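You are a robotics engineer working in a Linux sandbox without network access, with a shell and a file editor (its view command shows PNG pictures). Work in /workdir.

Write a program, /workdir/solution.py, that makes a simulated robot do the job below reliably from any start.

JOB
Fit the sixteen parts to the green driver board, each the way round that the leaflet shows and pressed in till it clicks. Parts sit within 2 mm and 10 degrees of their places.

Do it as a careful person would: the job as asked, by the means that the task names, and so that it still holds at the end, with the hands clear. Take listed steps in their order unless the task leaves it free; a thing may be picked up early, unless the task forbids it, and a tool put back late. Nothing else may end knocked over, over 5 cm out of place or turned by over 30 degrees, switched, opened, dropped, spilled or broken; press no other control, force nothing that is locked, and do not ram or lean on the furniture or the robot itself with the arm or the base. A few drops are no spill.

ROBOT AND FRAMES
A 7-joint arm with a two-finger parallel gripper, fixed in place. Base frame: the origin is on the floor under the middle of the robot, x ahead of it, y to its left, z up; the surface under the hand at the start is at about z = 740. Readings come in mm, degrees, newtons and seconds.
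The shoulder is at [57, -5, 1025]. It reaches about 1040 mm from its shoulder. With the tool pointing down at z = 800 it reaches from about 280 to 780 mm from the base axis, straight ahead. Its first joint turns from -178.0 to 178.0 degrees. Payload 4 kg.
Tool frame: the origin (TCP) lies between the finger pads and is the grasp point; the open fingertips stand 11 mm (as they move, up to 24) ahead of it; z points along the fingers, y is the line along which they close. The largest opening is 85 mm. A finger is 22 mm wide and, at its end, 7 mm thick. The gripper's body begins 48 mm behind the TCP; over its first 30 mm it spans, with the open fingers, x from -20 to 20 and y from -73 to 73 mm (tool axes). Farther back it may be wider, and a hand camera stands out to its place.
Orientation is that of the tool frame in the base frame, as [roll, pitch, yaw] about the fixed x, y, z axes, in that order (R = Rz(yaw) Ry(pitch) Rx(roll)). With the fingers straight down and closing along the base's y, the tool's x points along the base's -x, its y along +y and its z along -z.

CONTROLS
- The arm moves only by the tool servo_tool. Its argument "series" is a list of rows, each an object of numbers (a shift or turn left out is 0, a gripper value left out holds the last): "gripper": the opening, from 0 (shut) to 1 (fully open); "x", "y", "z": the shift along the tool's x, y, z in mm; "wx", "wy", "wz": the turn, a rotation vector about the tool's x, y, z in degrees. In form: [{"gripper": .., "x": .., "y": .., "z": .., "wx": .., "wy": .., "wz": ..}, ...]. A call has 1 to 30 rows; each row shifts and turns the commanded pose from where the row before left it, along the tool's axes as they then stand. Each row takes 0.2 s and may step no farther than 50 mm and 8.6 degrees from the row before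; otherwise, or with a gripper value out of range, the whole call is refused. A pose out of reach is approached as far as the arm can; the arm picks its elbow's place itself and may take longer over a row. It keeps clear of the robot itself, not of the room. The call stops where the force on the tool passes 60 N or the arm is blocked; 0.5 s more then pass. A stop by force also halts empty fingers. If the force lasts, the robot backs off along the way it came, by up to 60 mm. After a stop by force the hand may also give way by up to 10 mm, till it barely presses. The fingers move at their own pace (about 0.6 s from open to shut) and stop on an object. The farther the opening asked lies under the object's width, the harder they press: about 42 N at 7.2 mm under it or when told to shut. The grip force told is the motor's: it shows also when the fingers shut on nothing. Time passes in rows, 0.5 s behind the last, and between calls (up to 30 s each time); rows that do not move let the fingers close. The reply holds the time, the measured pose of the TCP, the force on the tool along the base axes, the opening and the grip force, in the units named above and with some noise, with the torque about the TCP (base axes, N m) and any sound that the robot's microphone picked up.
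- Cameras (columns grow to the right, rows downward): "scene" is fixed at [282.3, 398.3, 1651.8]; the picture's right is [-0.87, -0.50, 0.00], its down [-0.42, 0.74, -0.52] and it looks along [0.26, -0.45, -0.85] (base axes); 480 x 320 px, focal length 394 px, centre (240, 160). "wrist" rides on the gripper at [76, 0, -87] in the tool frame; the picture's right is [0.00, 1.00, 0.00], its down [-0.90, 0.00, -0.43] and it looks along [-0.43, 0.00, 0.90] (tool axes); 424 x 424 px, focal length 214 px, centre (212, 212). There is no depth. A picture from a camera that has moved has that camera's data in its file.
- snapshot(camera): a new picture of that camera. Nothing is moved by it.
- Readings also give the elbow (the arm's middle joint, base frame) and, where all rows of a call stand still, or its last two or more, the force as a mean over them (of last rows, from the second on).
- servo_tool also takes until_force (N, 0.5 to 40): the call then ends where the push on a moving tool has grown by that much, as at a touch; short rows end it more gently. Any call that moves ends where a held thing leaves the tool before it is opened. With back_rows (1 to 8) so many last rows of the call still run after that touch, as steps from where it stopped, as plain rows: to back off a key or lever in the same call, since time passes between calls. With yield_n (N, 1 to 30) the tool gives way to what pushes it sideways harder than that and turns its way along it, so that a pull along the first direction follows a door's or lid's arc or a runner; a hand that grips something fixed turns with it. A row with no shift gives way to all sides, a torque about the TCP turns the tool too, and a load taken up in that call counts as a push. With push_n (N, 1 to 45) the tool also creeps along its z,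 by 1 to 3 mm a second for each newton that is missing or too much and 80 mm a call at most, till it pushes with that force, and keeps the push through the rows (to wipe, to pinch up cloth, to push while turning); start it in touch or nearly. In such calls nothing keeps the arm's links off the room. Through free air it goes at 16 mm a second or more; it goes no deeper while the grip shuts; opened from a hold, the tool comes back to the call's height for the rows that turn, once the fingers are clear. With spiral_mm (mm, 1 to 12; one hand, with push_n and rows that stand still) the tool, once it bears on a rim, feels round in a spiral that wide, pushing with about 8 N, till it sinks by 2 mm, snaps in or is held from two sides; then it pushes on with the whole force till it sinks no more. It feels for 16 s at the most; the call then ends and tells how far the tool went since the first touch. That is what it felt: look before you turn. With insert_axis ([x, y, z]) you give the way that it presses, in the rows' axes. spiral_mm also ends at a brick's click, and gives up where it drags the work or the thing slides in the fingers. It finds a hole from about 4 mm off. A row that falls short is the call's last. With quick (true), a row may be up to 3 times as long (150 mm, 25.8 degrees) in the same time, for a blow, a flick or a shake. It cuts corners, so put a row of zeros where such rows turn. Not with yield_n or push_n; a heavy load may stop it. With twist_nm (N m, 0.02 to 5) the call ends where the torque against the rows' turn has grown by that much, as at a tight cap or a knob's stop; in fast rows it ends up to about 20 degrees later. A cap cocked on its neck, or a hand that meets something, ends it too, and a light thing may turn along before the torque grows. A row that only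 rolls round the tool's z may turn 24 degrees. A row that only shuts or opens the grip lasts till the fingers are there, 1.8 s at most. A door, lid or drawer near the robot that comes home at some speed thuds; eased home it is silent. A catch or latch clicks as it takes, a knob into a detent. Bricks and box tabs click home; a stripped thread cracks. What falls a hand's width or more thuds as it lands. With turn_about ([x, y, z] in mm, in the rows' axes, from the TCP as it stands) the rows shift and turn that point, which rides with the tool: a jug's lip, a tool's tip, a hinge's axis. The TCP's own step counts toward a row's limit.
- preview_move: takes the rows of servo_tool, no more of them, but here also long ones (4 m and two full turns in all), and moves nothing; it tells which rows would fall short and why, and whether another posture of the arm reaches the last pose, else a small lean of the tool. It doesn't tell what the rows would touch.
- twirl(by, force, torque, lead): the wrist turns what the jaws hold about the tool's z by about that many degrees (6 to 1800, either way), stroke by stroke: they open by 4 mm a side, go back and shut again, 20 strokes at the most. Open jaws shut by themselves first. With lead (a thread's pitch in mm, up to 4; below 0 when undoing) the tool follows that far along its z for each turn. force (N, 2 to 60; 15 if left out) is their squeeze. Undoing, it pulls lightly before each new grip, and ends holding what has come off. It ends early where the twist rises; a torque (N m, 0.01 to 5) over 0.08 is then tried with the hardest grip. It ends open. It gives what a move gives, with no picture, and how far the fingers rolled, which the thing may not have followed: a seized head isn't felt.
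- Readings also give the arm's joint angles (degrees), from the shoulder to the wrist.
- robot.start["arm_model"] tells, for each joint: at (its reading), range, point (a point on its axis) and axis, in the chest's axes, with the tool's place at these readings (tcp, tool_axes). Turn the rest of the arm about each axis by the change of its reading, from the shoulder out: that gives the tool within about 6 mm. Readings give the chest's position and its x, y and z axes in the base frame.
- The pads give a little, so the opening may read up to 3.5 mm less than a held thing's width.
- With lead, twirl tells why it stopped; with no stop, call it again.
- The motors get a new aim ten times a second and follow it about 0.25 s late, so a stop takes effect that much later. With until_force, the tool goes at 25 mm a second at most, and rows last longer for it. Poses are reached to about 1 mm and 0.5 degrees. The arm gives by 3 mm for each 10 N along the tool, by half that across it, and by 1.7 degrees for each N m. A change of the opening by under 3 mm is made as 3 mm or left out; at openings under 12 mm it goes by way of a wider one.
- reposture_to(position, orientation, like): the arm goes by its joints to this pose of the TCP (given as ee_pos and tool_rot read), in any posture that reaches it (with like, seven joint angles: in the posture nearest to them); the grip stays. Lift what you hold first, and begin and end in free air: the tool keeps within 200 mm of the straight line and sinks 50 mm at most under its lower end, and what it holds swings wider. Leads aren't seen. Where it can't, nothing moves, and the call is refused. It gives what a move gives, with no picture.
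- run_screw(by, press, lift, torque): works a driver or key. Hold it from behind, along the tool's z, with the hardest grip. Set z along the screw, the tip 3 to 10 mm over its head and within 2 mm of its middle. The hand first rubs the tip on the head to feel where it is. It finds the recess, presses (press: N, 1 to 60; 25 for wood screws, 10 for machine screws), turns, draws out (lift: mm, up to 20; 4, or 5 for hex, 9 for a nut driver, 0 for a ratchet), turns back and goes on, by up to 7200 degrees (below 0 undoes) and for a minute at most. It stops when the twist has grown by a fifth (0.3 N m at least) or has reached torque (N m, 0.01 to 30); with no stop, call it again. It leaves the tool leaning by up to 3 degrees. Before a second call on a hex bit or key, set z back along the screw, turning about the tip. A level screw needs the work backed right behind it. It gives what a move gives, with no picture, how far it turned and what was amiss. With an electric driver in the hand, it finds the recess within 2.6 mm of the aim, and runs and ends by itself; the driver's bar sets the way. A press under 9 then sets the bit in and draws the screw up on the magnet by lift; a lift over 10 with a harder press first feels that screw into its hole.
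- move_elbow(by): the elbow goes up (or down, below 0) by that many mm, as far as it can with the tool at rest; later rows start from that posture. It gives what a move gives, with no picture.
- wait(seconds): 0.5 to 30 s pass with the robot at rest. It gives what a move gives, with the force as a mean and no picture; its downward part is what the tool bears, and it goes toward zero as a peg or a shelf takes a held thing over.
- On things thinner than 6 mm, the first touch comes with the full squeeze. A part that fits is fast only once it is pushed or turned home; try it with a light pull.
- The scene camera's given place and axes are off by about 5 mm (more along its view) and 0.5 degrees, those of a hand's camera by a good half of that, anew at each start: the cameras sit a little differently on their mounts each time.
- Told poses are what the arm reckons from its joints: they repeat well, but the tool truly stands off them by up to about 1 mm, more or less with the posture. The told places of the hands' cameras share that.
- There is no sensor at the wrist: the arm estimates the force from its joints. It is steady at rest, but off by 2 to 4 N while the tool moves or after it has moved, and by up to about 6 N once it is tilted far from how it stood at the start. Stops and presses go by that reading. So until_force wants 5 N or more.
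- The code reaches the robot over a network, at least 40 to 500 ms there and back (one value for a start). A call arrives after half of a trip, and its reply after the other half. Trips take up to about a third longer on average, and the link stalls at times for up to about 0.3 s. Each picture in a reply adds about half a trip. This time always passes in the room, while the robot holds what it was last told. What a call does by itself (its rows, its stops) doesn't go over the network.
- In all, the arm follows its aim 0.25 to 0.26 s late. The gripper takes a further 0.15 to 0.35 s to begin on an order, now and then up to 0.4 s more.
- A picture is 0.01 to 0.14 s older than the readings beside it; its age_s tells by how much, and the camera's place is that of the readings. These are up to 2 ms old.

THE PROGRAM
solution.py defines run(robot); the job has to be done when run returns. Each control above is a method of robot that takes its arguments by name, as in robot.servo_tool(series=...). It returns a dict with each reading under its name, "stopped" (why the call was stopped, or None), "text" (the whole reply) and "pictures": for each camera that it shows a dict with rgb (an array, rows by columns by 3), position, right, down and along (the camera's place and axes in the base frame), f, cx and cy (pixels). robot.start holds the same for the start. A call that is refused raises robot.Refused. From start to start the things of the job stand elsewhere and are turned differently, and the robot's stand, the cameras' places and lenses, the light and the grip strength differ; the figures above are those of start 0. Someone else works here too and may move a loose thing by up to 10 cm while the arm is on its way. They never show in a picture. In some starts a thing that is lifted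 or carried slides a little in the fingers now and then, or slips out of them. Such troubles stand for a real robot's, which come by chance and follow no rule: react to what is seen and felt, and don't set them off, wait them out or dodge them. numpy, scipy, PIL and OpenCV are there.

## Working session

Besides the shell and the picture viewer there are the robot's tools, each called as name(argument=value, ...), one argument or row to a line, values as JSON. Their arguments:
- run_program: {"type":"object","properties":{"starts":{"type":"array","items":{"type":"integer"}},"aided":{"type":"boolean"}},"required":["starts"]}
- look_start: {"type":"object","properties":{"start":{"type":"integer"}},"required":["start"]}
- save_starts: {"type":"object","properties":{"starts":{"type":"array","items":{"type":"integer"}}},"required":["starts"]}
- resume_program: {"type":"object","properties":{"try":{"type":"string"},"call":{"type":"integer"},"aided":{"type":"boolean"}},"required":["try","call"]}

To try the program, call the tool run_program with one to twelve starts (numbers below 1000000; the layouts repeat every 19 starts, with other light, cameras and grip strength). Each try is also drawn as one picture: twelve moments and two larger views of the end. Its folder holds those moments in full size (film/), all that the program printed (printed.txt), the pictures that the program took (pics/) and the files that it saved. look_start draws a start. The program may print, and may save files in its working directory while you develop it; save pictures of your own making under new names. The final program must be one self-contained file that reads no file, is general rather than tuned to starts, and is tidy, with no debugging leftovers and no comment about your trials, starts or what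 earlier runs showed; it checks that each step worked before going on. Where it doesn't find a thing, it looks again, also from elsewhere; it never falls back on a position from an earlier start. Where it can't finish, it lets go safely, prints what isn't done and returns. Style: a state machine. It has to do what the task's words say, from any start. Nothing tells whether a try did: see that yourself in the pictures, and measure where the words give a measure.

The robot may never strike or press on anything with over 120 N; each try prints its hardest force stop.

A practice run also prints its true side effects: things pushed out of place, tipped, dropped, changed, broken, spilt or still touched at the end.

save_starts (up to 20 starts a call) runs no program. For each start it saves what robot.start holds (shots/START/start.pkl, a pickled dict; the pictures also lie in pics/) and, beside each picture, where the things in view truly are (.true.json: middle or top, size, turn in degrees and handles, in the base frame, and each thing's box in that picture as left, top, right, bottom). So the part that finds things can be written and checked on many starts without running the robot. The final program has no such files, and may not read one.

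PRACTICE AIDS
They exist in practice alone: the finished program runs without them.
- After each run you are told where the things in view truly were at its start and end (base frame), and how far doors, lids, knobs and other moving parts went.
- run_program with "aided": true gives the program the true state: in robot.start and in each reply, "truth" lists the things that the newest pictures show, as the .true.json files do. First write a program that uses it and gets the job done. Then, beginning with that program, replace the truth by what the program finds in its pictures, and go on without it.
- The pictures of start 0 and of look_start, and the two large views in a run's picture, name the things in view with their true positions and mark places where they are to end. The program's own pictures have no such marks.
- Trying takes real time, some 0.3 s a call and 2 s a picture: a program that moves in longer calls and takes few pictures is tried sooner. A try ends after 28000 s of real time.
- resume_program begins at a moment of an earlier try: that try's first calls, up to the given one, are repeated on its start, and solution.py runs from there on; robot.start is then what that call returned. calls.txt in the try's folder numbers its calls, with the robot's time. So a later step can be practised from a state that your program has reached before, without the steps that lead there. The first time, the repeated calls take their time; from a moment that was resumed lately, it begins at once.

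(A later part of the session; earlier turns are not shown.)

```bash
cd /workdir && cat src/h_arm.py dev/trace.py
```

```text
# --------------------------------------------------------------------------- the arm's reach and the room it needs

UPPER_ARM, FOREARM, HAND = 421.0, 314.4, 309.5
SHOULDER = np.array([60.0, 0.0, 1025.0])
LIMITS = np.array([175, 126, 175, 145, 175, 117, 175.0])


def signed_angle(a, b, axis):
    return np.degrees(np.arctan2((np.cross(a, b) * axis).sum(-1), (a * b).sum(-1)))


def postures(axes, origins):
    """For tool poses: the joint angles, with the elbow up and the wrist bent either way, and how awkward they are."""
    hand = axes[:, :, 2]
    line = origins - HAND * hand - SHOULDER
    span = np.linalg.norm(line, axis=1, keepdims=True)
    line = line / span
    up = (Z - line * line[:, 2:]) / np.sqrt(1.0001 - line[:, 2:] ** 2)
    along = np.clip((UPPER_ARM ** 2 - FOREARM ** 2 + span ** 2) / (2 * span), -UPPER_ARM + 0.1, UPPER_ARM - 0.1)
    upper = line * along + up * np.sqrt(UPPER_ARM ** 2 - along ** 2)
    upper, fore, span = upper / UPPER_ARM, (line * span - upper) / FOREARM, span[:, 0]
    wrist_axis = np.cross(fore, hand)

    def bend(a, b):
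        return np.degrees(np.arccos(np.clip((a * b).sum(1), -1, 1)))

    joints = np.c_[np.degrees(np.arctan2(line[:, 1], line[:, 0])), bend(upper, Z), 0 * span, bend(upper, fore),
                   signed_angle(np.cross(upper, fore), wrist_axis, -fore), bend(fore, hand),
                   signed_angle(wrist_axis, -axes[:, :, 1], -hand)]
    flipped = joints * (1, 1, 1, 1, 1, -1, 1) - np.sign(joints) * (0, 0, 0, 0, 180, 0, 180)
    joints = np.stack([joints, flipped])
    room = LIMITS - np.abs(joints)
    cost = ((np.maximum(22 - room, 0) / 12) ** 2).sum(2) + (joints[..., 4] / 100) ** 4
    cost += (np.maximum(25 - np.abs(joints[..., 5]), 0) / 18) ** 2 + (np.maximum(span - 685, 0) / 25) ** 2
    return joints, np.where((room.min(2) > 5) & (span > 300) & (span < 722) & (np.abs(joints[..., 4]) < 140), cost, np.inf)


def awkwardness(axes, origins):
    return postures(axes, origins)[1].min(0)


def strain_along(axes, origins, start):
    """How awkward the joints get as they follow these poses from the start angles; inf if they cannot."""
    (joints, costs), total = postures(axes, origins), 0
    for step in range(1, len(axes)):
        jumps = np.abs(joints[:, step] - start)[:, 4:].sum(1)
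        start, total = joints[jumps.argmin(), step], total + costs[jumps.argmin(), step] + (math.inf if jumps.min() > 220 else 0)
    return total / (len(axes) - 1)


def pointing_down(yaw, lean=(0, 0, 0)):
    """Tool axes: the fingers down and the camera on the side of yaw, then turned by the level rotation vector lean."""
    return turn(lean) @ turn(yaw * Z) @ np.diag([1.0, -1.0, -1.0])


def yaw_and_lean(axes):
    lean = swing(-Z, axes[:, 2])
    side = lean.T @ axes[:, 0]
    return math.degrees(math.atan2(side[1], side[0])), turn_of(lean)


def leaning(angle, bearing):
    """The lean that points the fingers towards this bearing."""
    return angle * (turn(bearing * Z) @ -Y)


def bearing_of(point):
    return math.degrees(math.atan2(point[1], point[0] - SHOULDER[0]))


def lattice(solids, step):
    """Points on the surfaces of boxes."""
    points = []
    for solid in solids:
        grid = np.stack(np.meshgrid(*(np.linspace(a, b, 1 + math.ceil((b - a) / step)) for a, b in zip(solid.lo, solid.hi))), -1).reshape(-1, 3)
        grid = grid[((grid == solid.lo) | (grid == solid.hi)).any(1)]
        if solid.form == "round":
            grid[:, :2] *= (np.abs(grid[:, :2]).max(1) / np.maximum(np.linalg.norm(grid[:, :2], axis=1), 1))[:, None]
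        points.append(grid)
    return np.vstack(points).astype("f4")


@functools.cache
def hand_points(gap, slack, sparse=False):
    """Points on the fingers, as they open from this gap by slack on each side, and on the rest of the hand."""
    inner, outer, tip = gap / 2, gap / 2 + slack, pad_tip(gap)
    fingers = pair(lambda s: [Solid("grey", 11, (s * inner, s * (outer + 7)), (tip - 27, tip)),
                              Solid("black", 7.5, (s * (outer + 7), s * (outer + 14.5)), (tip - 27, tip - 7))])
    rest = [*pair(lambda s: [Solid("black", 11, (s * inner, s * (outer + 17)), (-18, tip - 27))]),
            Solid("black", 20, min(outer + 34, 73), (-48, -18)), Solid("black", 20, 73, (-95, -48)),
            Solid("black", (-55, -20), 18, (-122, -85)), Solid("black", (20, 98), 22, (-117, -85)), Solid("black", (30, 81), 45, (-168, -145))]
    wrist = [Solid("black", 38, 38, (-145, -90), "round"), Solid("white", 47, 47, (-355, -145), "round")]
    if sparse:
        return lattice(fingers, 999), np.vstack([lattice(rest, 999), *(solid.tips()[::3] for solid in wrist)]).astype("f4")
    return lattice(fingers, 3.2), np.vstack([lattice(rest, 9.5), lattice(wrist, 19)])


class Obstacles:
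    """The relief, widened a little for the fingers and more for the rest of the hand."""

    def __init__(self, relief):
        self.exact, self.fine, self.coarse = relief, relief.widened(1), relief.widened(5)

    @staticmethod
    def room(relief, points, axes, origins):
        """For each pose, how far these points stay above the relief."""
        axes, origins, step = axes.astype("f4"), origins.astype("f4"), 1 + 150000 // len(points)
        return np.concatenate([np.zeros(0)] + [relief.clearance(points @ axes[i:i + step].transpose(0, 2, 1) + origins[i:i + step, None])
                                               for i in range(0, len(axes), step)])


def route(start, joints, goal, points, obstacles, margin):
    """Tool poses that lead from start to goal with the points a margin above the obstacles; None if none are found."""
    (yaw, lean), (last_yaw, last_lean) = yaw_and_lean(start.R), yaw_and_lean(goal.R)
    ends = np.array([[bearing_of(p.t), math.hypot(*(p.t - SHOULDER)[:2]), p.t[2]] for p in (start, goal)])
    shortest, best = (last_yaw - yaw + 180) % 360 - 180, (math.inf, None)
    for spin, (inward, upright) in itertools.product((shortest, shortest - math.copysign(360, shortest)), ((0, 0), (60, 0), (60, 1), (150, 1), (-80, 1))):
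        count = 1 + int(max(abs(spin) / 7, np.linalg.norm(last_lean - lean) / 7, np.linalg.norm(goal.t - start.t) / 25, 8 * (inward != 0)))
        cost = count / 10 + abs(inward) / 30 + upright
        if cost > best[0]:
            continue
        share = np.linspace(0, 1, count + 1)
        bulge = np.sin(math.pi * share)
        axes = np.array([pointing_down(yaw + s * spin, (lean + s * (last_lean - lean)) * (1 - upright * b)) for s, b in zip(share, bulge)])
        bearing, radius, z = (ends[0] + share[:, None] * (ends[1] - ends[0]) - np.outer(bulge, inward * Y)).T
        origins = np.c_[SHOULDER[0] + radius * np.cos(np.radians(bearing)), radius * np.sin(np.radians(bearing)), z]
        lift = np.maximum(margin - obstacles.room(obstacles.coarse, points, axes, origins), 0)
        needed = ndimage.maximum_filter1d(np.where(lift > 0, z + lift, 0), 3)
        origins[:, 2] = np.maximum(z, np.minimum(np.maximum.accumulate(needed), np.maximum.accumulate(needed[::-1])[::-1]))
        cost += strain_along(axes, origins, joints) + lift.max() / 40
        if cost < best[0]:
            best = (cost, [Pose(R, t) for R, t in zip(axes, origins)] + [goal])
    return best[1]


# --------------------------------------------------------------------------- moving the arm

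GAPS = ((0, 5.9, 10.1, 16.8, 26.1, 37.8, 50.7, 67.9, 84.6), (0, 0.06, 0.12, 0.2, 0.3, 0.45, 0.6, 0.8, 1))
OPEN = GAPS[0][-1]
TOUCH = 6.0


class Arm:
    """The robot's controls, with the commanded pose (aim) and the latest readings."""

    def __init__(self, robot):
        self.robot, self.reply = robot, robot.start
        self.aim, self.mount, self.clicks = self.measured(), Pose(), 0

    @property
    def gap(self):
        return self.reply["finger_gap"]

    def measured(self):
        return Pose(Rotation.from_euler("xyz", self.reply["tool_rot"], degrees=True).as_matrix(), self.reply["ee_pos"])

    def note(self, reply):
        self.reply = reply
        self.clicks += "snap" in str(reply.get("heard"))
        return not reply["stopped"]

    def servo(self, rows, **options):
        return self.note(self.robot.servo_tool(series=rows, **options))

    def follow(self, poses, step=40, rest=1, gap=None, **options):
        """Moves through the poses in rows of at most step mm. Tells whether the last one was reached."""
        rows, aims, aim = [], [], self.aim
        for pose in poses:
            shift, spin = pose.t - aim.t, turn_of(aim.R.T @ pose.R)
            count = math.ceil(max(np.linalg.norm(shift) / step, np.linalg.norm(spin) / 8) - 1e-3)
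            for _ in range(count):
                rows.append(dict(zip(("x", "y", "z", "wx", "wy", "wz"), np.r_[aim.R.T @ shift / count, spin / count].tolist())))
                aim = Pose(aim.R @ turn(spin / count), aim.t + shift / count)
                aims.append(aim)
        rows, aims = rows + [{"x": 0.0} for _ in range(rest)], aims + [aim] * rest
        if gap is not None and rows:
            rows[0]["gripper"] = float(np.interp(gap, *GAPS))
        for first in range(0, len(rows), 30):
            if not self.servo(rows[first:first + 30], **options):
                self.aim = self.measured()
                return False
            self.aim = aims[first:first + 30][-1]
        if np.linalg.norm(self.measured().t - self.aim.t) > 8 or self.measured().angle_to(self.aim) > 4:
            self.servo([{"x": 0.0}] * 4)
            if np.linalg.norm(self.measured().t - self.aim.t) > 5 or self.measured().angle_to(self.aim) > 3:
                self.aim = self.measured()
                return False
        return True

    def shift(self, shift, step=15, **options):
        return self.follow([self.aim.shifted(shift)], step, **options)

    def travel(self, goal, obstacles, load=None, gap=None, margin=14):
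        """Goes to a pose over the obstacles, with the points of a held part (in the tool frame) as load."""
        points = np.vstack([*hand_points(round(max(self.gap, gap or 0) / 4) * 4, 2), *([] if load is None else [load])]).astype("f4")
        for _ in range(2):
            poses = route(self.aim, self.reply["joint angles"], goal, points, obstacles, margin)
            if poses and (poses[0].t[2] < self.aim.t[2] + 6 or self.follow(poses[:1], 25, rest=0)) and self.follow(poses, rest=2, gap=gap):
                return True
            if load is not None and self.gap < 2.5:
                return False
            self.reposture(goal, points, obstacles)
        return False

    def reposture(self, goal, points, obstacles):
        """Rises well clear of everything and takes, by the joints, the usual posture above the goal."""
        stops = []
        for pose in (self.aim, goal):
            inward = SHOULDER[:2] + unit((pose.t - SHOULDER)[:2]) * np.clip(np.linalg.norm((pose.t - SHOULDER)[:2]), 420, 560)
            stops.append(Pose(pose.R, (*inward, max(pose.t[2], BOARD_TOP + 110 - (points @ pose.R[2]).min()))))
        self.shift(np.clip(25 - obstacles.coarse.clearance(self.aim @ points), 0, 70) * Z)
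        self.follow(stops[:1])
        yaw, lean = yaw_and_lean(goal.R)
        for axes in (goal.R, pointing_down(yaw, lean / 2), pointing_down(bearing_of(goal.t))):
            joints, awkward = postures(axes[None], stops[1].t[None])
            if np.isfinite(awkward.min()):
                with contextlib.suppress(self.robot.Refused):
                    angles = Rotation.from_matrix(axes).as_euler("xyz", degrees=True)
                    self.note(self.robot.reposture_to(position=stops[1].t.tolist(), orientation=angles.tolist(), like=joints[awkward.argmin(), 0].tolist()))
                    self.aim = self.measured()
                    return

    def reach(self, goal, view, step=4, **options):
        """Moves gently to a pose, allowing for how far the tool stood off its aim in the view, until it touches something."""
        return self.follow([goal @ view.tool.inv() @ view.aim], step, until_force=TOUCH, **options)

    def withdraw(self, shift):
        """Moves away from something that the tool has pressed on, and takes the pose that it gets to as its aim."""
        self.shift(shift * 0.4, 4, rest=0)
        self.shift(shift * 0.6, rest=2)
        self.aim = self.measured()

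    def open(self, gap):
        self.servo([{"gripper": float(np.interp(gap, *GAPS))}])

    def push(self, direction, force, rows=12, **options):
        """Presses along a direction with this force. Tells whether something clicked."""
        clicks = self.clicks
        self.servo([{"x": 0.0}] * rows, push_n=force, insert_axis=(self.aim.R.T @ direction).tolist(), **options)
        self.aim = self.measured()
        return self.clicks > clicks

    def look(self):
        """A wrist picture, taken when the arm has come to rest."""
        for _ in range(3):
            before = self.measured()
            self.note(self.robot.snapshot(camera="wrist"))
            view = View(self.reply["pictures"]["wrist"], self.gap, self.mount)
            if np.linalg.norm(view.tool.t - before.t) < 1.0:
                break
        view.aim = self.aim
        return view


# ======== development trace
import pickle, time, traceback, sys
LOG=open('x.txt','w');np.set_printoptions(precision=1,suppress=True,linewidth=200)
def say(*a): print(*a,file=LOG,flush=True)
class Spy:
    def __init__(s,r): s.r,s.start,s.Refused,s.n,s.pics=r,r.start,r.Refused,globals().get('CALL0',0),0
    def __getattr__(s,name):
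        def f(**k):
            s.n+=1;o=getattr(s.r,name)(**k)
            if name=='snapshot': s.pics+=1
            st=(o['stopped'] or '').replace('; the commanded pose is now the measured one','').replace('the force on the tool changed by as much as was asked','TOUCH').split('; the comm')[0]
            if st or o.get('heard') or name=='reposture_to' or 'push_n' in k: say('    #%d'%s.n,name[:5],{a:b for a,b in k.items() if a in('push_n','spiral_mm')} or '',np.array(o['ee_pos']),'F',np.array(o['force']),'gap',o['finger_gap'],st,o.get('heard') or '')
            s.last=o;return o
        return f
EV=[]
def P(p): return (p.R,p.t)
def wrap(owner,name,after):
    f=owner[name] if isinstance(owner,dict) else getattr(owner,name)
    def g(*a,**k):
        r=f(*a,**k);after(r,*a,**k);return r
    owner.__setitem__(name,g) if isinstance(owner,dict) else setattr(owner,name,g)
G=globals()
def tl(R): return '%+d'%(angle_between(R[:,2],-Z)*np.sign(R[2,0]+1e-6))
def _look(v,arm): v.n=arm.robot.n;EV.append(('view',v.n,arm.gap,P(arm.mount),arm.reply.get('truth')))
wrap(Arm,'look',_look)
def _study(r,job,part,views):
    if r: b=r[0];say('   study',part.kind,len(views),b.middle,'tilt%d'%angle_between(b.pose.R[:,2],Z),'sup%d mis%.2f lead%.2f so%.2f'%(b.support,b.misfit,lead(r),b.stands_out()));EV.append(('study',[v.n for v in views],b.kind,P(b.pose)))
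wrap(Job,'study',_study)
def _inhand(r,kind,ev,hold,others):
    h=ev.view.tool.inv()@r[0].pose;m=SHAPES[kind].middle
    say('   #%d hand'%ev.view.n,h@m-hold@m,turn_of(h.R@hold.R.T),'sup%d mis%.2f'%(r[0].support,r[0].misfit),'gap',ev.view.gap,'MOVED' if r[1] else '');EV.append(('hand',ev.view.n,kind,P(r[0].pose),P(hold)))
wrap(G,'in_hand',_inhand)
def _fb(r,views,board,softs,*a,**k):
    if views: EV.append(('board',[v.n for v in views],P(r[0]),P(board),r[2]))
    d=r[0].t-board.t;w=turn_of(r[0].R@board.R.T)
    if len(views)>1 or r[2]>.33 or np.linalg.norm(d)>1.2 or np.linalg.norm(w)>1: say('   board',len(views),d,w,'mis%.2f'%r[2])
wrap(G,'fit_board',_fb)
def _obs(r,job):
    if not r[1]: o=job.offset(r[0].tool@job.hold);say('      offset',np.round(o.t,2).tolist(),turn_of(o.R),'F',np.array(job.arm.reply['force']));EV.append(('offset',r[0].n,job.socket.kind,P(o),job.misses,P(job.board@Pose(job.twin,job.socket.mouth.t)),P(r[0].tool)))
wrap(Job,'observe',_obs)
wrap(Plan,'first_grasp',lambda r,pl,pose,*a:say('   grasp',r and ('%.1f w%.1f s%.1f tilt%s'%(r[0],r[2],r[3],tl((pose@r[1]).R)))))
wrap(G,'rough_grasp',lambda r,part,*a:say('   rough',r and ('%.1f w%.1f tilt%s'%(r[0],r[2],tl((part.pose@r[1]).R)))))
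wrap(Plan,'staging',lambda r,pl,hold,*a:say('   staging %.1f'%r[0],r[1] and (r[1].t,'down',-r[1].R[2],tl((r[1]@hold.inv()).R))))
wrap(G,'spot_parts',lambda r,*a:r and say('   spotted',[(p.kind[:6],p.middle.round().astype(int).tolist()) for p in r]))
wrap(G,'route',lambda r,*a:r or say('   NO ROUTE',a[0].t,tl(a[0].R),np.array(a[1]),'->',a[2].t,tl(a[2].R)))
_S=Sighting.__init__
def _sight(s,*a):
    _S(s,*a);who=sys._getframe(1).f_code.co_name
    if who in('pick','verify'):
        j=sys._getframe(1).f_locals['self'];EV.append((who,[v.n for v in s.views],s.kind,P(s.pose)))
        say('   #%d seen'%s.views[-1].n,*((s.middle-j.part.middle,) if who=='pick' else (j.offset(s.pose).t,turn_of(j.offset(s.pose).R))),'sup%d mis%.2f'%(s.support,s.misfit))
Sighting.__init__=_sight
def light(p): return p and (p.kind,P(p.pose),p.support,p.misfit)
def run(robot):
    spy=Spy(robot);job=Job(spy);state=job.survey;t0=time.time();STATES={}
    if 'RESTORE' in G: state=RESTORE(job)
    try:
        while state:
            if state.__name__=='choose':
                STATES[spy.n]=dict(board=P(job.board),mount=P(job.arm.mount),aim=P(job.arm.aim),loose=[light(p) for p in job.loose],fitted={SOCKETS.index(s):P(p) for s,p in job.fitted.items()},
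                    tray=P(job.ground.tray),leaflet=P(job.ground.leaflet));STATES['ground']=(job.ground.open,job.ground.relief.heights.astype('i2'))
            say('#%d t%d %s'%(spy.n,job.arm.reply['t'],state.__name__.upper()),(job.socket.kind,SOCKETS.index(job.socket)) if state.__name__ in('inspect','seek') else '')
            state=state()
            if 'HOOK' in G: state=HOOK(job,state)
            if time.time()-t0>G.get('BUDGET',3000) and state and state.__name__=='choose': say('OUT OF TIME');state=job.leave
            pickle.dump((EV,STATES),open('ev.pkl','wb'))
    except Exception: say(traceback.format_exc());print(traceback.format_exc()[-600:])
    print('fitted',len(job.fitted),'calls',spy.n,'pics',spy.pics,'real %d cpu %d sim %d'%(time.time()-t0,time.process_time(),job.arm.reply['t']),'fails',{SOCKETS.index(k[1]):v for k,v in job.tries.items() if isinstance(k,tuple) and k[0]=='failures' and v})
```

```bash
cd /workdir && cat src/i_grasp.py
```

```text
# --------------------------------------------------------------------------- choosing grasps

BARRIER = 3.0
REGRASP = 6.0
WIDE, NARROW = 5.0, 2.5

# The closing axis, the box between the two faces that the pads can bear on, and a cost.
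FUSE_GRIPS = [(0, Solid("", 9.4, 2, (6.1, 19)), 0), (1, Solid("", 9.4, 2.2, (8, 19)), 1)]
GRIPS = {
    "controller": [(1, Solid("", 18.6, 9, (6, 10.1)), 0), (0, Solid("", (-23.8, 21.7), 4, (8.4, 12.5)), 3)],
    "chip": [(1, Solid("", 16.7, 8.2, (0, 6.8)), 0), (0, Solid("", 17.8, 6.9, (6, 10.2)), 1.5)],
    "capacitor": [(1, Solid("", 0.5, 7.8, (6, 29.6)), 0)],
    "power module": [(1, Solid("", 18.6, 10.15, (6, 10.3)), 0), (0, Solid("", 21.15, 10, (8.5, 10.3)), 3)],
    "driver": [(0, Solid("", 7.55, 9.9, (6, 10.2)), 0), (1, Solid("", 7.5, 10.05, (6, 10.2)), 0.6)],
    "plug": [(0, Solid("", 7.8, (-7.35, 5.3), (6.1, 19.7)), 0), (1, Solid("", 7.8, (-7.35, 5.3), (6.1, 19.7)), 0.2),
             (2, Solid("", 6.8, 3.8, (0, 20)), 0.5)],
    "relay": [(1, Solid("", 14.2, 6.25, (6.2, 31.7)), 0), (0, Solid("", 14.2, 6.25, (6.2, 31.7)), 0.5), (2, Solid("", 11, 4, (0, 31.7)), 2)],
    "yellow fuse": FUSE_GRIPS,
    "red fuse": FUSE_GRIPS,
}
MODULE_TOPS = {"controller": (0, 0, 11.2), "chip": (0, 0, 10.3), "power module": (0, 0, 17), "driver": (0, 2.5, 20.6)}


def weight_middle(kind):
    solids = SHAPES[kind].solids
    volumes = [np.prod(s.hi - s.lo) * (1 if s.form == "box" and not s.pins else 0.6) for s in solids]
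    return np.average([(s.lo + s.hi) / 2 for s in solids], 0, volumes)


@functools.cache
def stands(kind):
    """The poses in which a part stays when it is set down on the plane z = 0, each with a cost for being shaky."""
    shape, middle, found = SHAPES[kind], weight_middle(kind), []
    if kind == "capacitor":
        downs = [(turn(roll * Z) @ X, 20) for roll in range(0, 360, 15)] + [(Z, 20)]
    else:
        downs = []
        for down in shape.hull.equations[:, :3]:
            heights = (shape.tips - middle) @ down
            feet = ((shape.tips - middle) @ swing(down, -Z).T)[heights > heights.max() - 0.25, :2]
            margin = -spatial.ConvexHull(feet, qhull_options="QJ").equations[:, 2].max()
            downs.append((down, math.degrees(math.atan2(margin, heights.max()))))
    for down, steadiness in sorted(downs, key=lambda d: -d[1]):
        if steadiness > 3 and all(angle_between(down, -pose.R[2]) > 12 for pose, _ in found):
            axes = swing(down, -Z)
            found.append((Pose(axes, [*-(axes @ middle)[:2], -(shape.tips @ axes[2]).min()]), 2 * max(12 / steadiness - 1, 0)))
    return found


class Grasps:
    """Many ways to hold one kind of part: tool axes and origins in the part's frame, widths and costs."""

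    def __init__(self, kind):
        groups = []
        for (axis, faces, cost), roll in itertools.product(GRIPS[kind], range(0, 180, 15) if kind == "capacitor" else [0]):
            size, centre, rolled = faces.hi - faces.lo, (faces.hi + faces.lo) / 2, turn(roll * Z)
            spots = np.stack(np.meshgrid(*(np.linspace(-s / 2, s / 2, 1 if i == axis else 2 + int(s / 1.5)) * (i != axis) for i, s in enumerate(size))), -1).reshape(-1, 3)
            pitch = 0.8 if np.delete(size, axis).min() < 7 and kind != "capacitor" else 2.2
            across, back = (grid.ravel() for grid in np.meshgrid(np.arange(-15, 16, 3.0), np.arange(-8, 14, pitch)))
            for angle, side in itertools.product(np.arange(0, 360, 7.5), (0, 180)):
                axes = np.roll(np.eye(3), 1 - axis, 1) @ turn(angle * Y) @ turn(side * Z)
                inset = np.minimum(11 - np.abs(spots @ axes[:, 0] + across[:, None]), back[:, None] - spots @ axes[:, 2])
                bearing = np.clip(inset - 0.5, 1e-6, 1)
                bearing /= bearing.sum(1, keepdims=True)
                contact, depth = bearing @ spots, inset.max(1)
                spread = np.sqrt(np.maximum(bearing @ (spots ** 2).sum(1) - (contact ** 2).sum(1), 0))
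                costs = cost + 5 / (spread + 1) + 4 / np.clip(depth, 1, 8) + 0.12 * np.linalg.norm(np.delete(contact + centre, axis, 1)[:, :-1], axis=1)
                costs += 0.04 * np.linalg.norm(contact + centre - weight_middle(kind), axis=1)
                origins = centre - np.outer(across, axes[:, 0]) - np.outer(pad_tip(size[axis]) - back, axes[:, 2])
                good = (depth > 2.2) & (costs < costs.min() + 3)
                groups.append((np.tile(rolled @ axes, (good.sum(), 1, 1)), origins[good] @ rolled.T, np.full(good.sum(), size[axis].round(1)),
                               costs[good], np.full(good.sum(), len(groups))))
        self.axes, self.origins, self.widths, self.costs, self.families = (np.concatenate(column) for column in zip(*groups))
        self.on_level = np.array([self.handling(pose, None, WIDE) for pose, _ in stands(kind)], "f4")

    def handling(self, pose, obstacles, slack, chosen=slice(None), **options):
        return handling(pose.R @ self.axes[chosen], pose @ self.origins[chosen], self.widths[chosen], obstacles, slack, **options)


grasps_of = functools.cache(Grasps)


def handling(axes, origins, widths, obstacles, slack, thorough=True, lift=40):
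    """The costs of tool poses at which the fingers open or shut; inf where the hand has no room or cannot reach.

    Without obstacles the ground is the plane z = 0, anywhere within reach.
    """
    tilt, slope = np.degrees(np.arccos(np.clip(-axes[:, 2, 2], -1, 1))), np.degrees(np.arcsin(np.minimum(np.abs(axes[:, 2, 1]), 1)))
    costs = np.where((tilt < 63) & (slope < 46), (tilt / 36) ** 2 + (slope / 24) ** 2, np.inf)
    if obstacles:
        live = np.isfinite(costs)
        costs[live] += 0.5 * np.maximum(*(awkwardness(axes[live], origins[live] + height * Z) for height in (0, lift)))
    passes = (True, False) if obstacles and thorough else (True,)
    for width, sparse in itertools.product(np.unique(widths), passes):
        live = np.nonzero(np.isfinite(costs) & (widths == width))[0]
        fingers, rest = hand_points(width, slack, sparse)
        if obstacles:
            gap, room, elbow_room = (obstacles.room(relief, points, axes[live], origins[live]) for relief, points in (
                (obstacles.fine, fingers), (obstacles.coarse, rest), (obstacles.coarse, hand_points(width, slack, True)[0])))
        else:
            gap, room = ((axes[live, 2] @ points.T).min(1) + origins[live, 2] for points in (fingers, rest))
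            elbow_room = gap
        costs[live[(gap < -0.8) | (room < 5)]] = np.inf
        if sparse == passes[-1]:
            costs[live] += 0.35 * np.maximum(2.2 - gap, 0) ** 2 + (np.maximum(16 - room, 0) / 8) ** 2 + 0.25 * np.clip(-elbow_room, 0, 3)
    return costs


def entry_pose(socket, twin):
    """The pose on the board down to which the fingers bring a part."""
    return Pose(twin, socket.mouth.t - Z * (BARRIER if socket.kind in MODULE_TOPS else 6))


class Plan:
    """What each grasp still costs until the part is in the socket, setting it down to change the grasp where that helps."""

    def __init__(self, socket, board, obstacles):
        self.socket, self.kind, self.board, self.grasps = socket, socket.kind, board, grasps_of(socket.kind)
        grasps, shaky = self.grasps, np.array([cost for _, cost in stands(self.kind)])
        self.after = finish = np.min([grasps.handling(board @ entry_pose(socket, twin), obstacles, 0, lift=30) for twin in twins(self.kind)], 0)
        for _ in range(3):
            self.from_stand = REGRASP + shaky + (grasps.on_level + (grasps.costs + self.after)).min(1)
            self.after = np.minimum(finish, (grasps.on_level + self.from_stand[:, None]).min(0))

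    def first_grasp(self, pose, obstacles, doubt):
        """The best grasp on a part at this pose, as (cost, tool pose in the part's frame, width, slack), or None."""
        grasps, options = self.grasps, []
        prospect = grasps.costs + self.after + doubt * RANDOM.random(grasps.families.max() + 1)[grasps.families]
        for slack, extra in ((WIDE, 0), (NARROW, 1.5)):
            costs = prospect + extra + grasps.handling(pose, obstacles, slack, thorough=False)
            for chosen in np.array_split(np.argsort(costs)[:np.isfinite(costs).sum()], 12):
                if len(chosen) and (not options or costs[chosen[0]] < min(option[0] for option in options)):
                    exact = prospect[chosen] + extra + grasps.handling(pose, obstacles, slack, chosen)
                    best = chosen[exact.argmin()]
                    options.append((exact.min(), Pose(grasps.axes[best], grasps.origins[best]), grasps.widths[best], slack))
        return min((option for option in options if np.isfinite(option[0])), key=lambda option: option[0], default=None)

    def entry(self, hold, width, obstacles):
        """The cost and the twin with which a part that sits at hold in the tool goes into the socket."""
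        tools = [self.board @ entry_pose(self.socket, twin) @ hold.inv() for twin in twins(self.kind)]
        costs = handling(np.array([t.R for t in tools]), np.array([t.t + 1.5 * Z for t in tools]), np.full(len(tools), width), obstacles, 0, lift=25)
        return costs.min(), twins(self.kind)[costs.argmin()]

    def staging(self, hold, width, spots, obstacles, doubt):
        """The cost and the pose at which to set down a held part for a better grasp."""
        grasps, tool, options = self.grasps, hold.inv(), [(math.inf, None)]
        poses = [pose for pose, _ in stands(self.kind)]
        costs = self.from_stand + doubt * RANDOM.random(len(poses)) + handling(
            np.array([p.R @ tool.R for p in poses]), np.array([p @ tool.t + 1.5 * Z for p in poses]), np.full(len(poses), width), None, WIDE)
        for stand in np.argsort(costs)[:min(3, np.isfinite(costs).sum())]:
            places = [Pose(turn(yaw * Z), spot) @ poses[stand] for spot in spots for yaw in range(0, 360, 15)]
            axes, origins = np.array([p.R for p in places]), np.array([p.t for p in places])
            total = handling(axes @ tool.R, origins + axes @ tool.t + 1.5 * Z, np.full(len(places), width), obstacles, WIDE)
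            prospect = grasps.on_level[stand] + grasps.costs + self.after
            order = np.argsort(prospect)[:np.isfinite(prospect).sum()]
            nexts = order[np.sort(np.unique(grasps.families[order], return_index=True)[1])[:10]]
            total += np.min([grasps.costs[g] + self.after[g] + handling(axes @ grasps.axes[g], origins + axes @ grasps.origins[g], np.full(
                len(places), grasps.widths[g]), obstacles, WIDE, thorough=False) for g in nexts], 0)
            total += REGRASP + stands(self.kind)[stand][1] + np.repeat(np.linspace(0, 0.6, len(spots)), 24) + doubt * RANDOM.random(len(places))
            options.append((total.min(), places[total.argmin()]))
        return min(options, key=lambda option: option[0])


def rough_grasp(part, obstacles, doubt):
    """A level squeeze across the part as it lies, good enough to move it: (cost, tool pose in its frame, width, slack) or None."""
    points, middle = part.pose @ lattice(part.shape.solids, 2.5), part.pose @ weight_middle(part.kind)
    options = []
    for yaw in range(0, 360, 15):
        closing = pointing_down(yaw)[:, 1]
        extents = [np.ptp(points @ turn(skewed * Z) @ closing) for skewed in (0, -12, 12)]
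        width, centre = 2.0 * math.ceil(extents[0] / 2), (points @ closing).min() + extents[0] / 2
        axes = np.repeat([pointing_down(yaw) @ turn(lean * Y) for lean in range(-50, 51, 10)], 9, 0)
        tips = middle + (centre - middle @ closing) * closing + axes[:, :, 0] * np.tile(np.arange(-12, 13, 3), 11)[:, None]
        origins = tips + axes[:, :, 2] * (5 - pad_tip(width))
        origins[:, 2] += np.maximum(0.4 - obstacles.room(obstacles.fine, hand_points(width, NARROW)[0], axes, origins), 0)
        local = (points - origins[:, None]) @ axes
        inset = np.minimum(11 - np.abs(local[..., 0]), pad_tip(width) - local[..., 2])
        depth = np.minimum(*(np.where(side * local[..., 1] > width / 4, inset, -9).max(1) for side in (1, -1)))
        share = np.clip(inset, 0, 1).mean(1)
        costs = np.where(depth > 1.8, 8 / np.clip(depth, 1, 8) + 3 * (1 - share) + 12 * (extents[0] / min(extents) - 1) + width / 15, np.inf)
        live = np.isfinite(costs)
        costs[live] += handling(axes[live], origins[live], np.full(live.sum(), width), obstacles, NARROW)
        best = costs.argmin()
        options.append((costs[best] + doubt * RANDOM.random(), part.pose.inv() @ Pose(axes[best], origins[best]), width, NARROW))
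    return min((option for option in options if np.isfinite(option[0])), key=lambda option: option[0], default=None)


def free_spots(ground, obstacles, near, count=8):
    """Level places with room around them and in easy reach, the best first."""
    heights = obstacles.exact.under(FIELD).astype("f4")
    disc = cv2.getStructuringElement(cv2.MORPH_ELLIPSE, (17, 17))
    around = cv2.dilate(heights, cv2.getStructuringElement(cv2.MORPH_ELLIPSE, (45, 45))) - heights
    level = (cv2.dilate(heights, disc) - cv2.erode(heights, disc) < 1) & (heights < FOAM + 1) & ~grow(~ground.open, 18)
    costs = np.abs(np.linalg.norm(FIELD - SHOULDER[:2], axis=2) - 490) / 50 + np.linalg.norm(FIELD - near[:2], axis=2) / 250 + np.minimum(around, 35) / 20
    costs, spots = np.where(level, costs, np.inf), []
    while len(spots) < count and np.isfinite(costs.min()):
        cell = np.unravel_index(costs.argmin(), costs.shape)
        spots.append(np.array([*FIELD[cell], heights[cell]]))
        costs[np.linalg.norm(FIELD - FIELD[cell], axis=2) < 60] = np.inf
    return spots


def setting_down(tool, points, spots, width, obstacles):
    """A tool pose, turned only about the vertical, that sets a held part with these points down on one of the spots."""
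    lowest = (np.vstack([points, hand_points(width, WIDE, True)[0]]) @ tool.R[2]).min()
    axes = np.array([turn(yaw * Z) @ tool.R for _ in spots for yaw in range(0, 360, 15)])
    origins = np.repeat(spots, 24, 0) - (axes @ points.mean(0)) * (1, 1, 0) - lowest * Z
    costs = handling(axes, origins + Z, np.full(len(axes), width), obstacles, WIDE) + np.repeat(np.linspace(0, 1, len(spots)), 24)
    best = (costs - np.einsum("nij,ij->n", axes, tool.R) / 4).argmin()
    return Pose(axes[best], origins[best])


def poking(point, obstacles, near):
    """The pose, near these axes if it can be, at which the shut fingertips bear on a point from above; None if there is none."""
    leans = [0 * Z] + [leaning(angle, bearing_of(point) + side) for angle in (10, 20, 30, 42) for side in (0, 45, -45)]
    axes = np.array([pointing_down(yaw_and_lean(near)[0] + yaw, lean) for lean in leans for yaw in range(0, 360, 15)])
    lowest = np.c_[np.clip(axes[:, 2, :2] * -10, -1, 1) * (11, 7), np.full(len(axes), pad_tip(0))]
    origins = point - np.einsum("nij,nj->ni", axes, lowest)
    costs = handling(axes, origins, np.zeros(len(axes)), obstacles, 0, lift=25) + 12 * (1 + axes[:, 2, 2]) - np.einsum("nij,ij->n", axes, near) / 4
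    return Pose(axes[costs.argmin()], origins[costs.argmin()]) if np.isfinite(costs.min()) else None


def dragging(part, ground, obstacles, doubt):
    """A level shift that takes the part to more open ground without running it into anything."""
    points, options = part.pose @ lattice(part.shape.solids, 4), [(math.inf, None)]
    ring = np.array([turn(bearing * Z) @ X * radius for bearing in range(0, 360, 20) for radius in (14, 22, 30)])
    for bearing, length in itertools.product(range(0, 360, 20), (20, 35, 55)):
        shift = turn(bearing * Z) @ X * length
        place = part.middle + shift
        path = points + np.linspace(0.1, 1, 10)[:, None, None] * shift
        if obstacles.exact.clearance(path).min() > -2 and ground.is_open(place + ring * 1.5).all():
            crowding = np.clip(obstacles.exact.under(place + ring) - obstacles.exact.under(path[-1]).min(), 0, 6).mean()
            options.append((crowding + max(np.linalg.norm(place[:2]) - 650, 0) / 40 + length / 80 + doubt * RANDOM.random() / 3, shift))
    return min(options, key=lambda option: option[0])[1]


def viewpoint(place, obstacles, start, earlier, distance):
    """A tool pose from which the camera sees a place from a new side, at least this far off and not far from start."""
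    leans = [0 * Z] + [leaning(angle, bearing_of(place)) for angle in (15, 30, 42)]
    turns = np.array([pointing_down(yaw, lean) for lean in leans for yaw in np.arange(0, 360, 30) + RANDOM.uniform(0, 30)] + [start.R])
    lines = np.array([CAMERA_IN_TOOL.R @ unit(np.array([u, v, 1])) for u in (0, -0.45, 0.45) for v in (-0.15, -0.4, -0.62)])
    axes, rays = np.repeat(turns, len(lines), 0), (turns @ lines.T).transpose(0, 2, 1).reshape(-1, 3)
    axes, rays = axes[rays[:, 2] < -0.62], rays[rays[:, 2] < -0.62]
    points = np.vstack(hand_points(OPEN, 0, True))
    lowest = ((points - CAMERA_IN_TOOL.t) @ axes[:, 2].T).min(0)
    lengths = np.maximum((max(BOARD_TOP + 22, place[2] + 25) - lowest - place[2]) / -rays[:, 2], distance)
    axes, rays, lengths = np.tile(axes, (2, 1, 1)), np.tile(rays, (2, 1)), np.r_[lengths, lengths + 25]
    origins = place - rays * lengths[:, None] - axes @ CAMERA_IN_TOOL.t
    costs = lengths / 50 + 0.4 * awkwardness(axes, origins + 15 * Z) + np.linalg.norm(origins - start.t, axis=1) / 400
    costs += np.arccos(np.clip((np.einsum("nij,ij->n", axes, start.R) - 1) / 2, -1, 1)) / 3
    costs += 4 * (obstacles.exact.clearance(place - rays[:, None] * np.arange(20, 110, 3)[:, None]) < 6)
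    for view in earlier:
        costs += 3 * np.exp(-(np.degrees(np.arccos(np.clip(rays @ unit(place - view.camera.t), -1, 1))) / 40) ** 2)
    for best in np.argsort(costs)[:np.isfinite(costs).sum()]:
        pose = Pose(axes[best], origins[best])
        if obstacles.coarse.clearance(pose @ np.vstack(hand_points(OPEN, 0))) > 12:
            return pose
    return None
```

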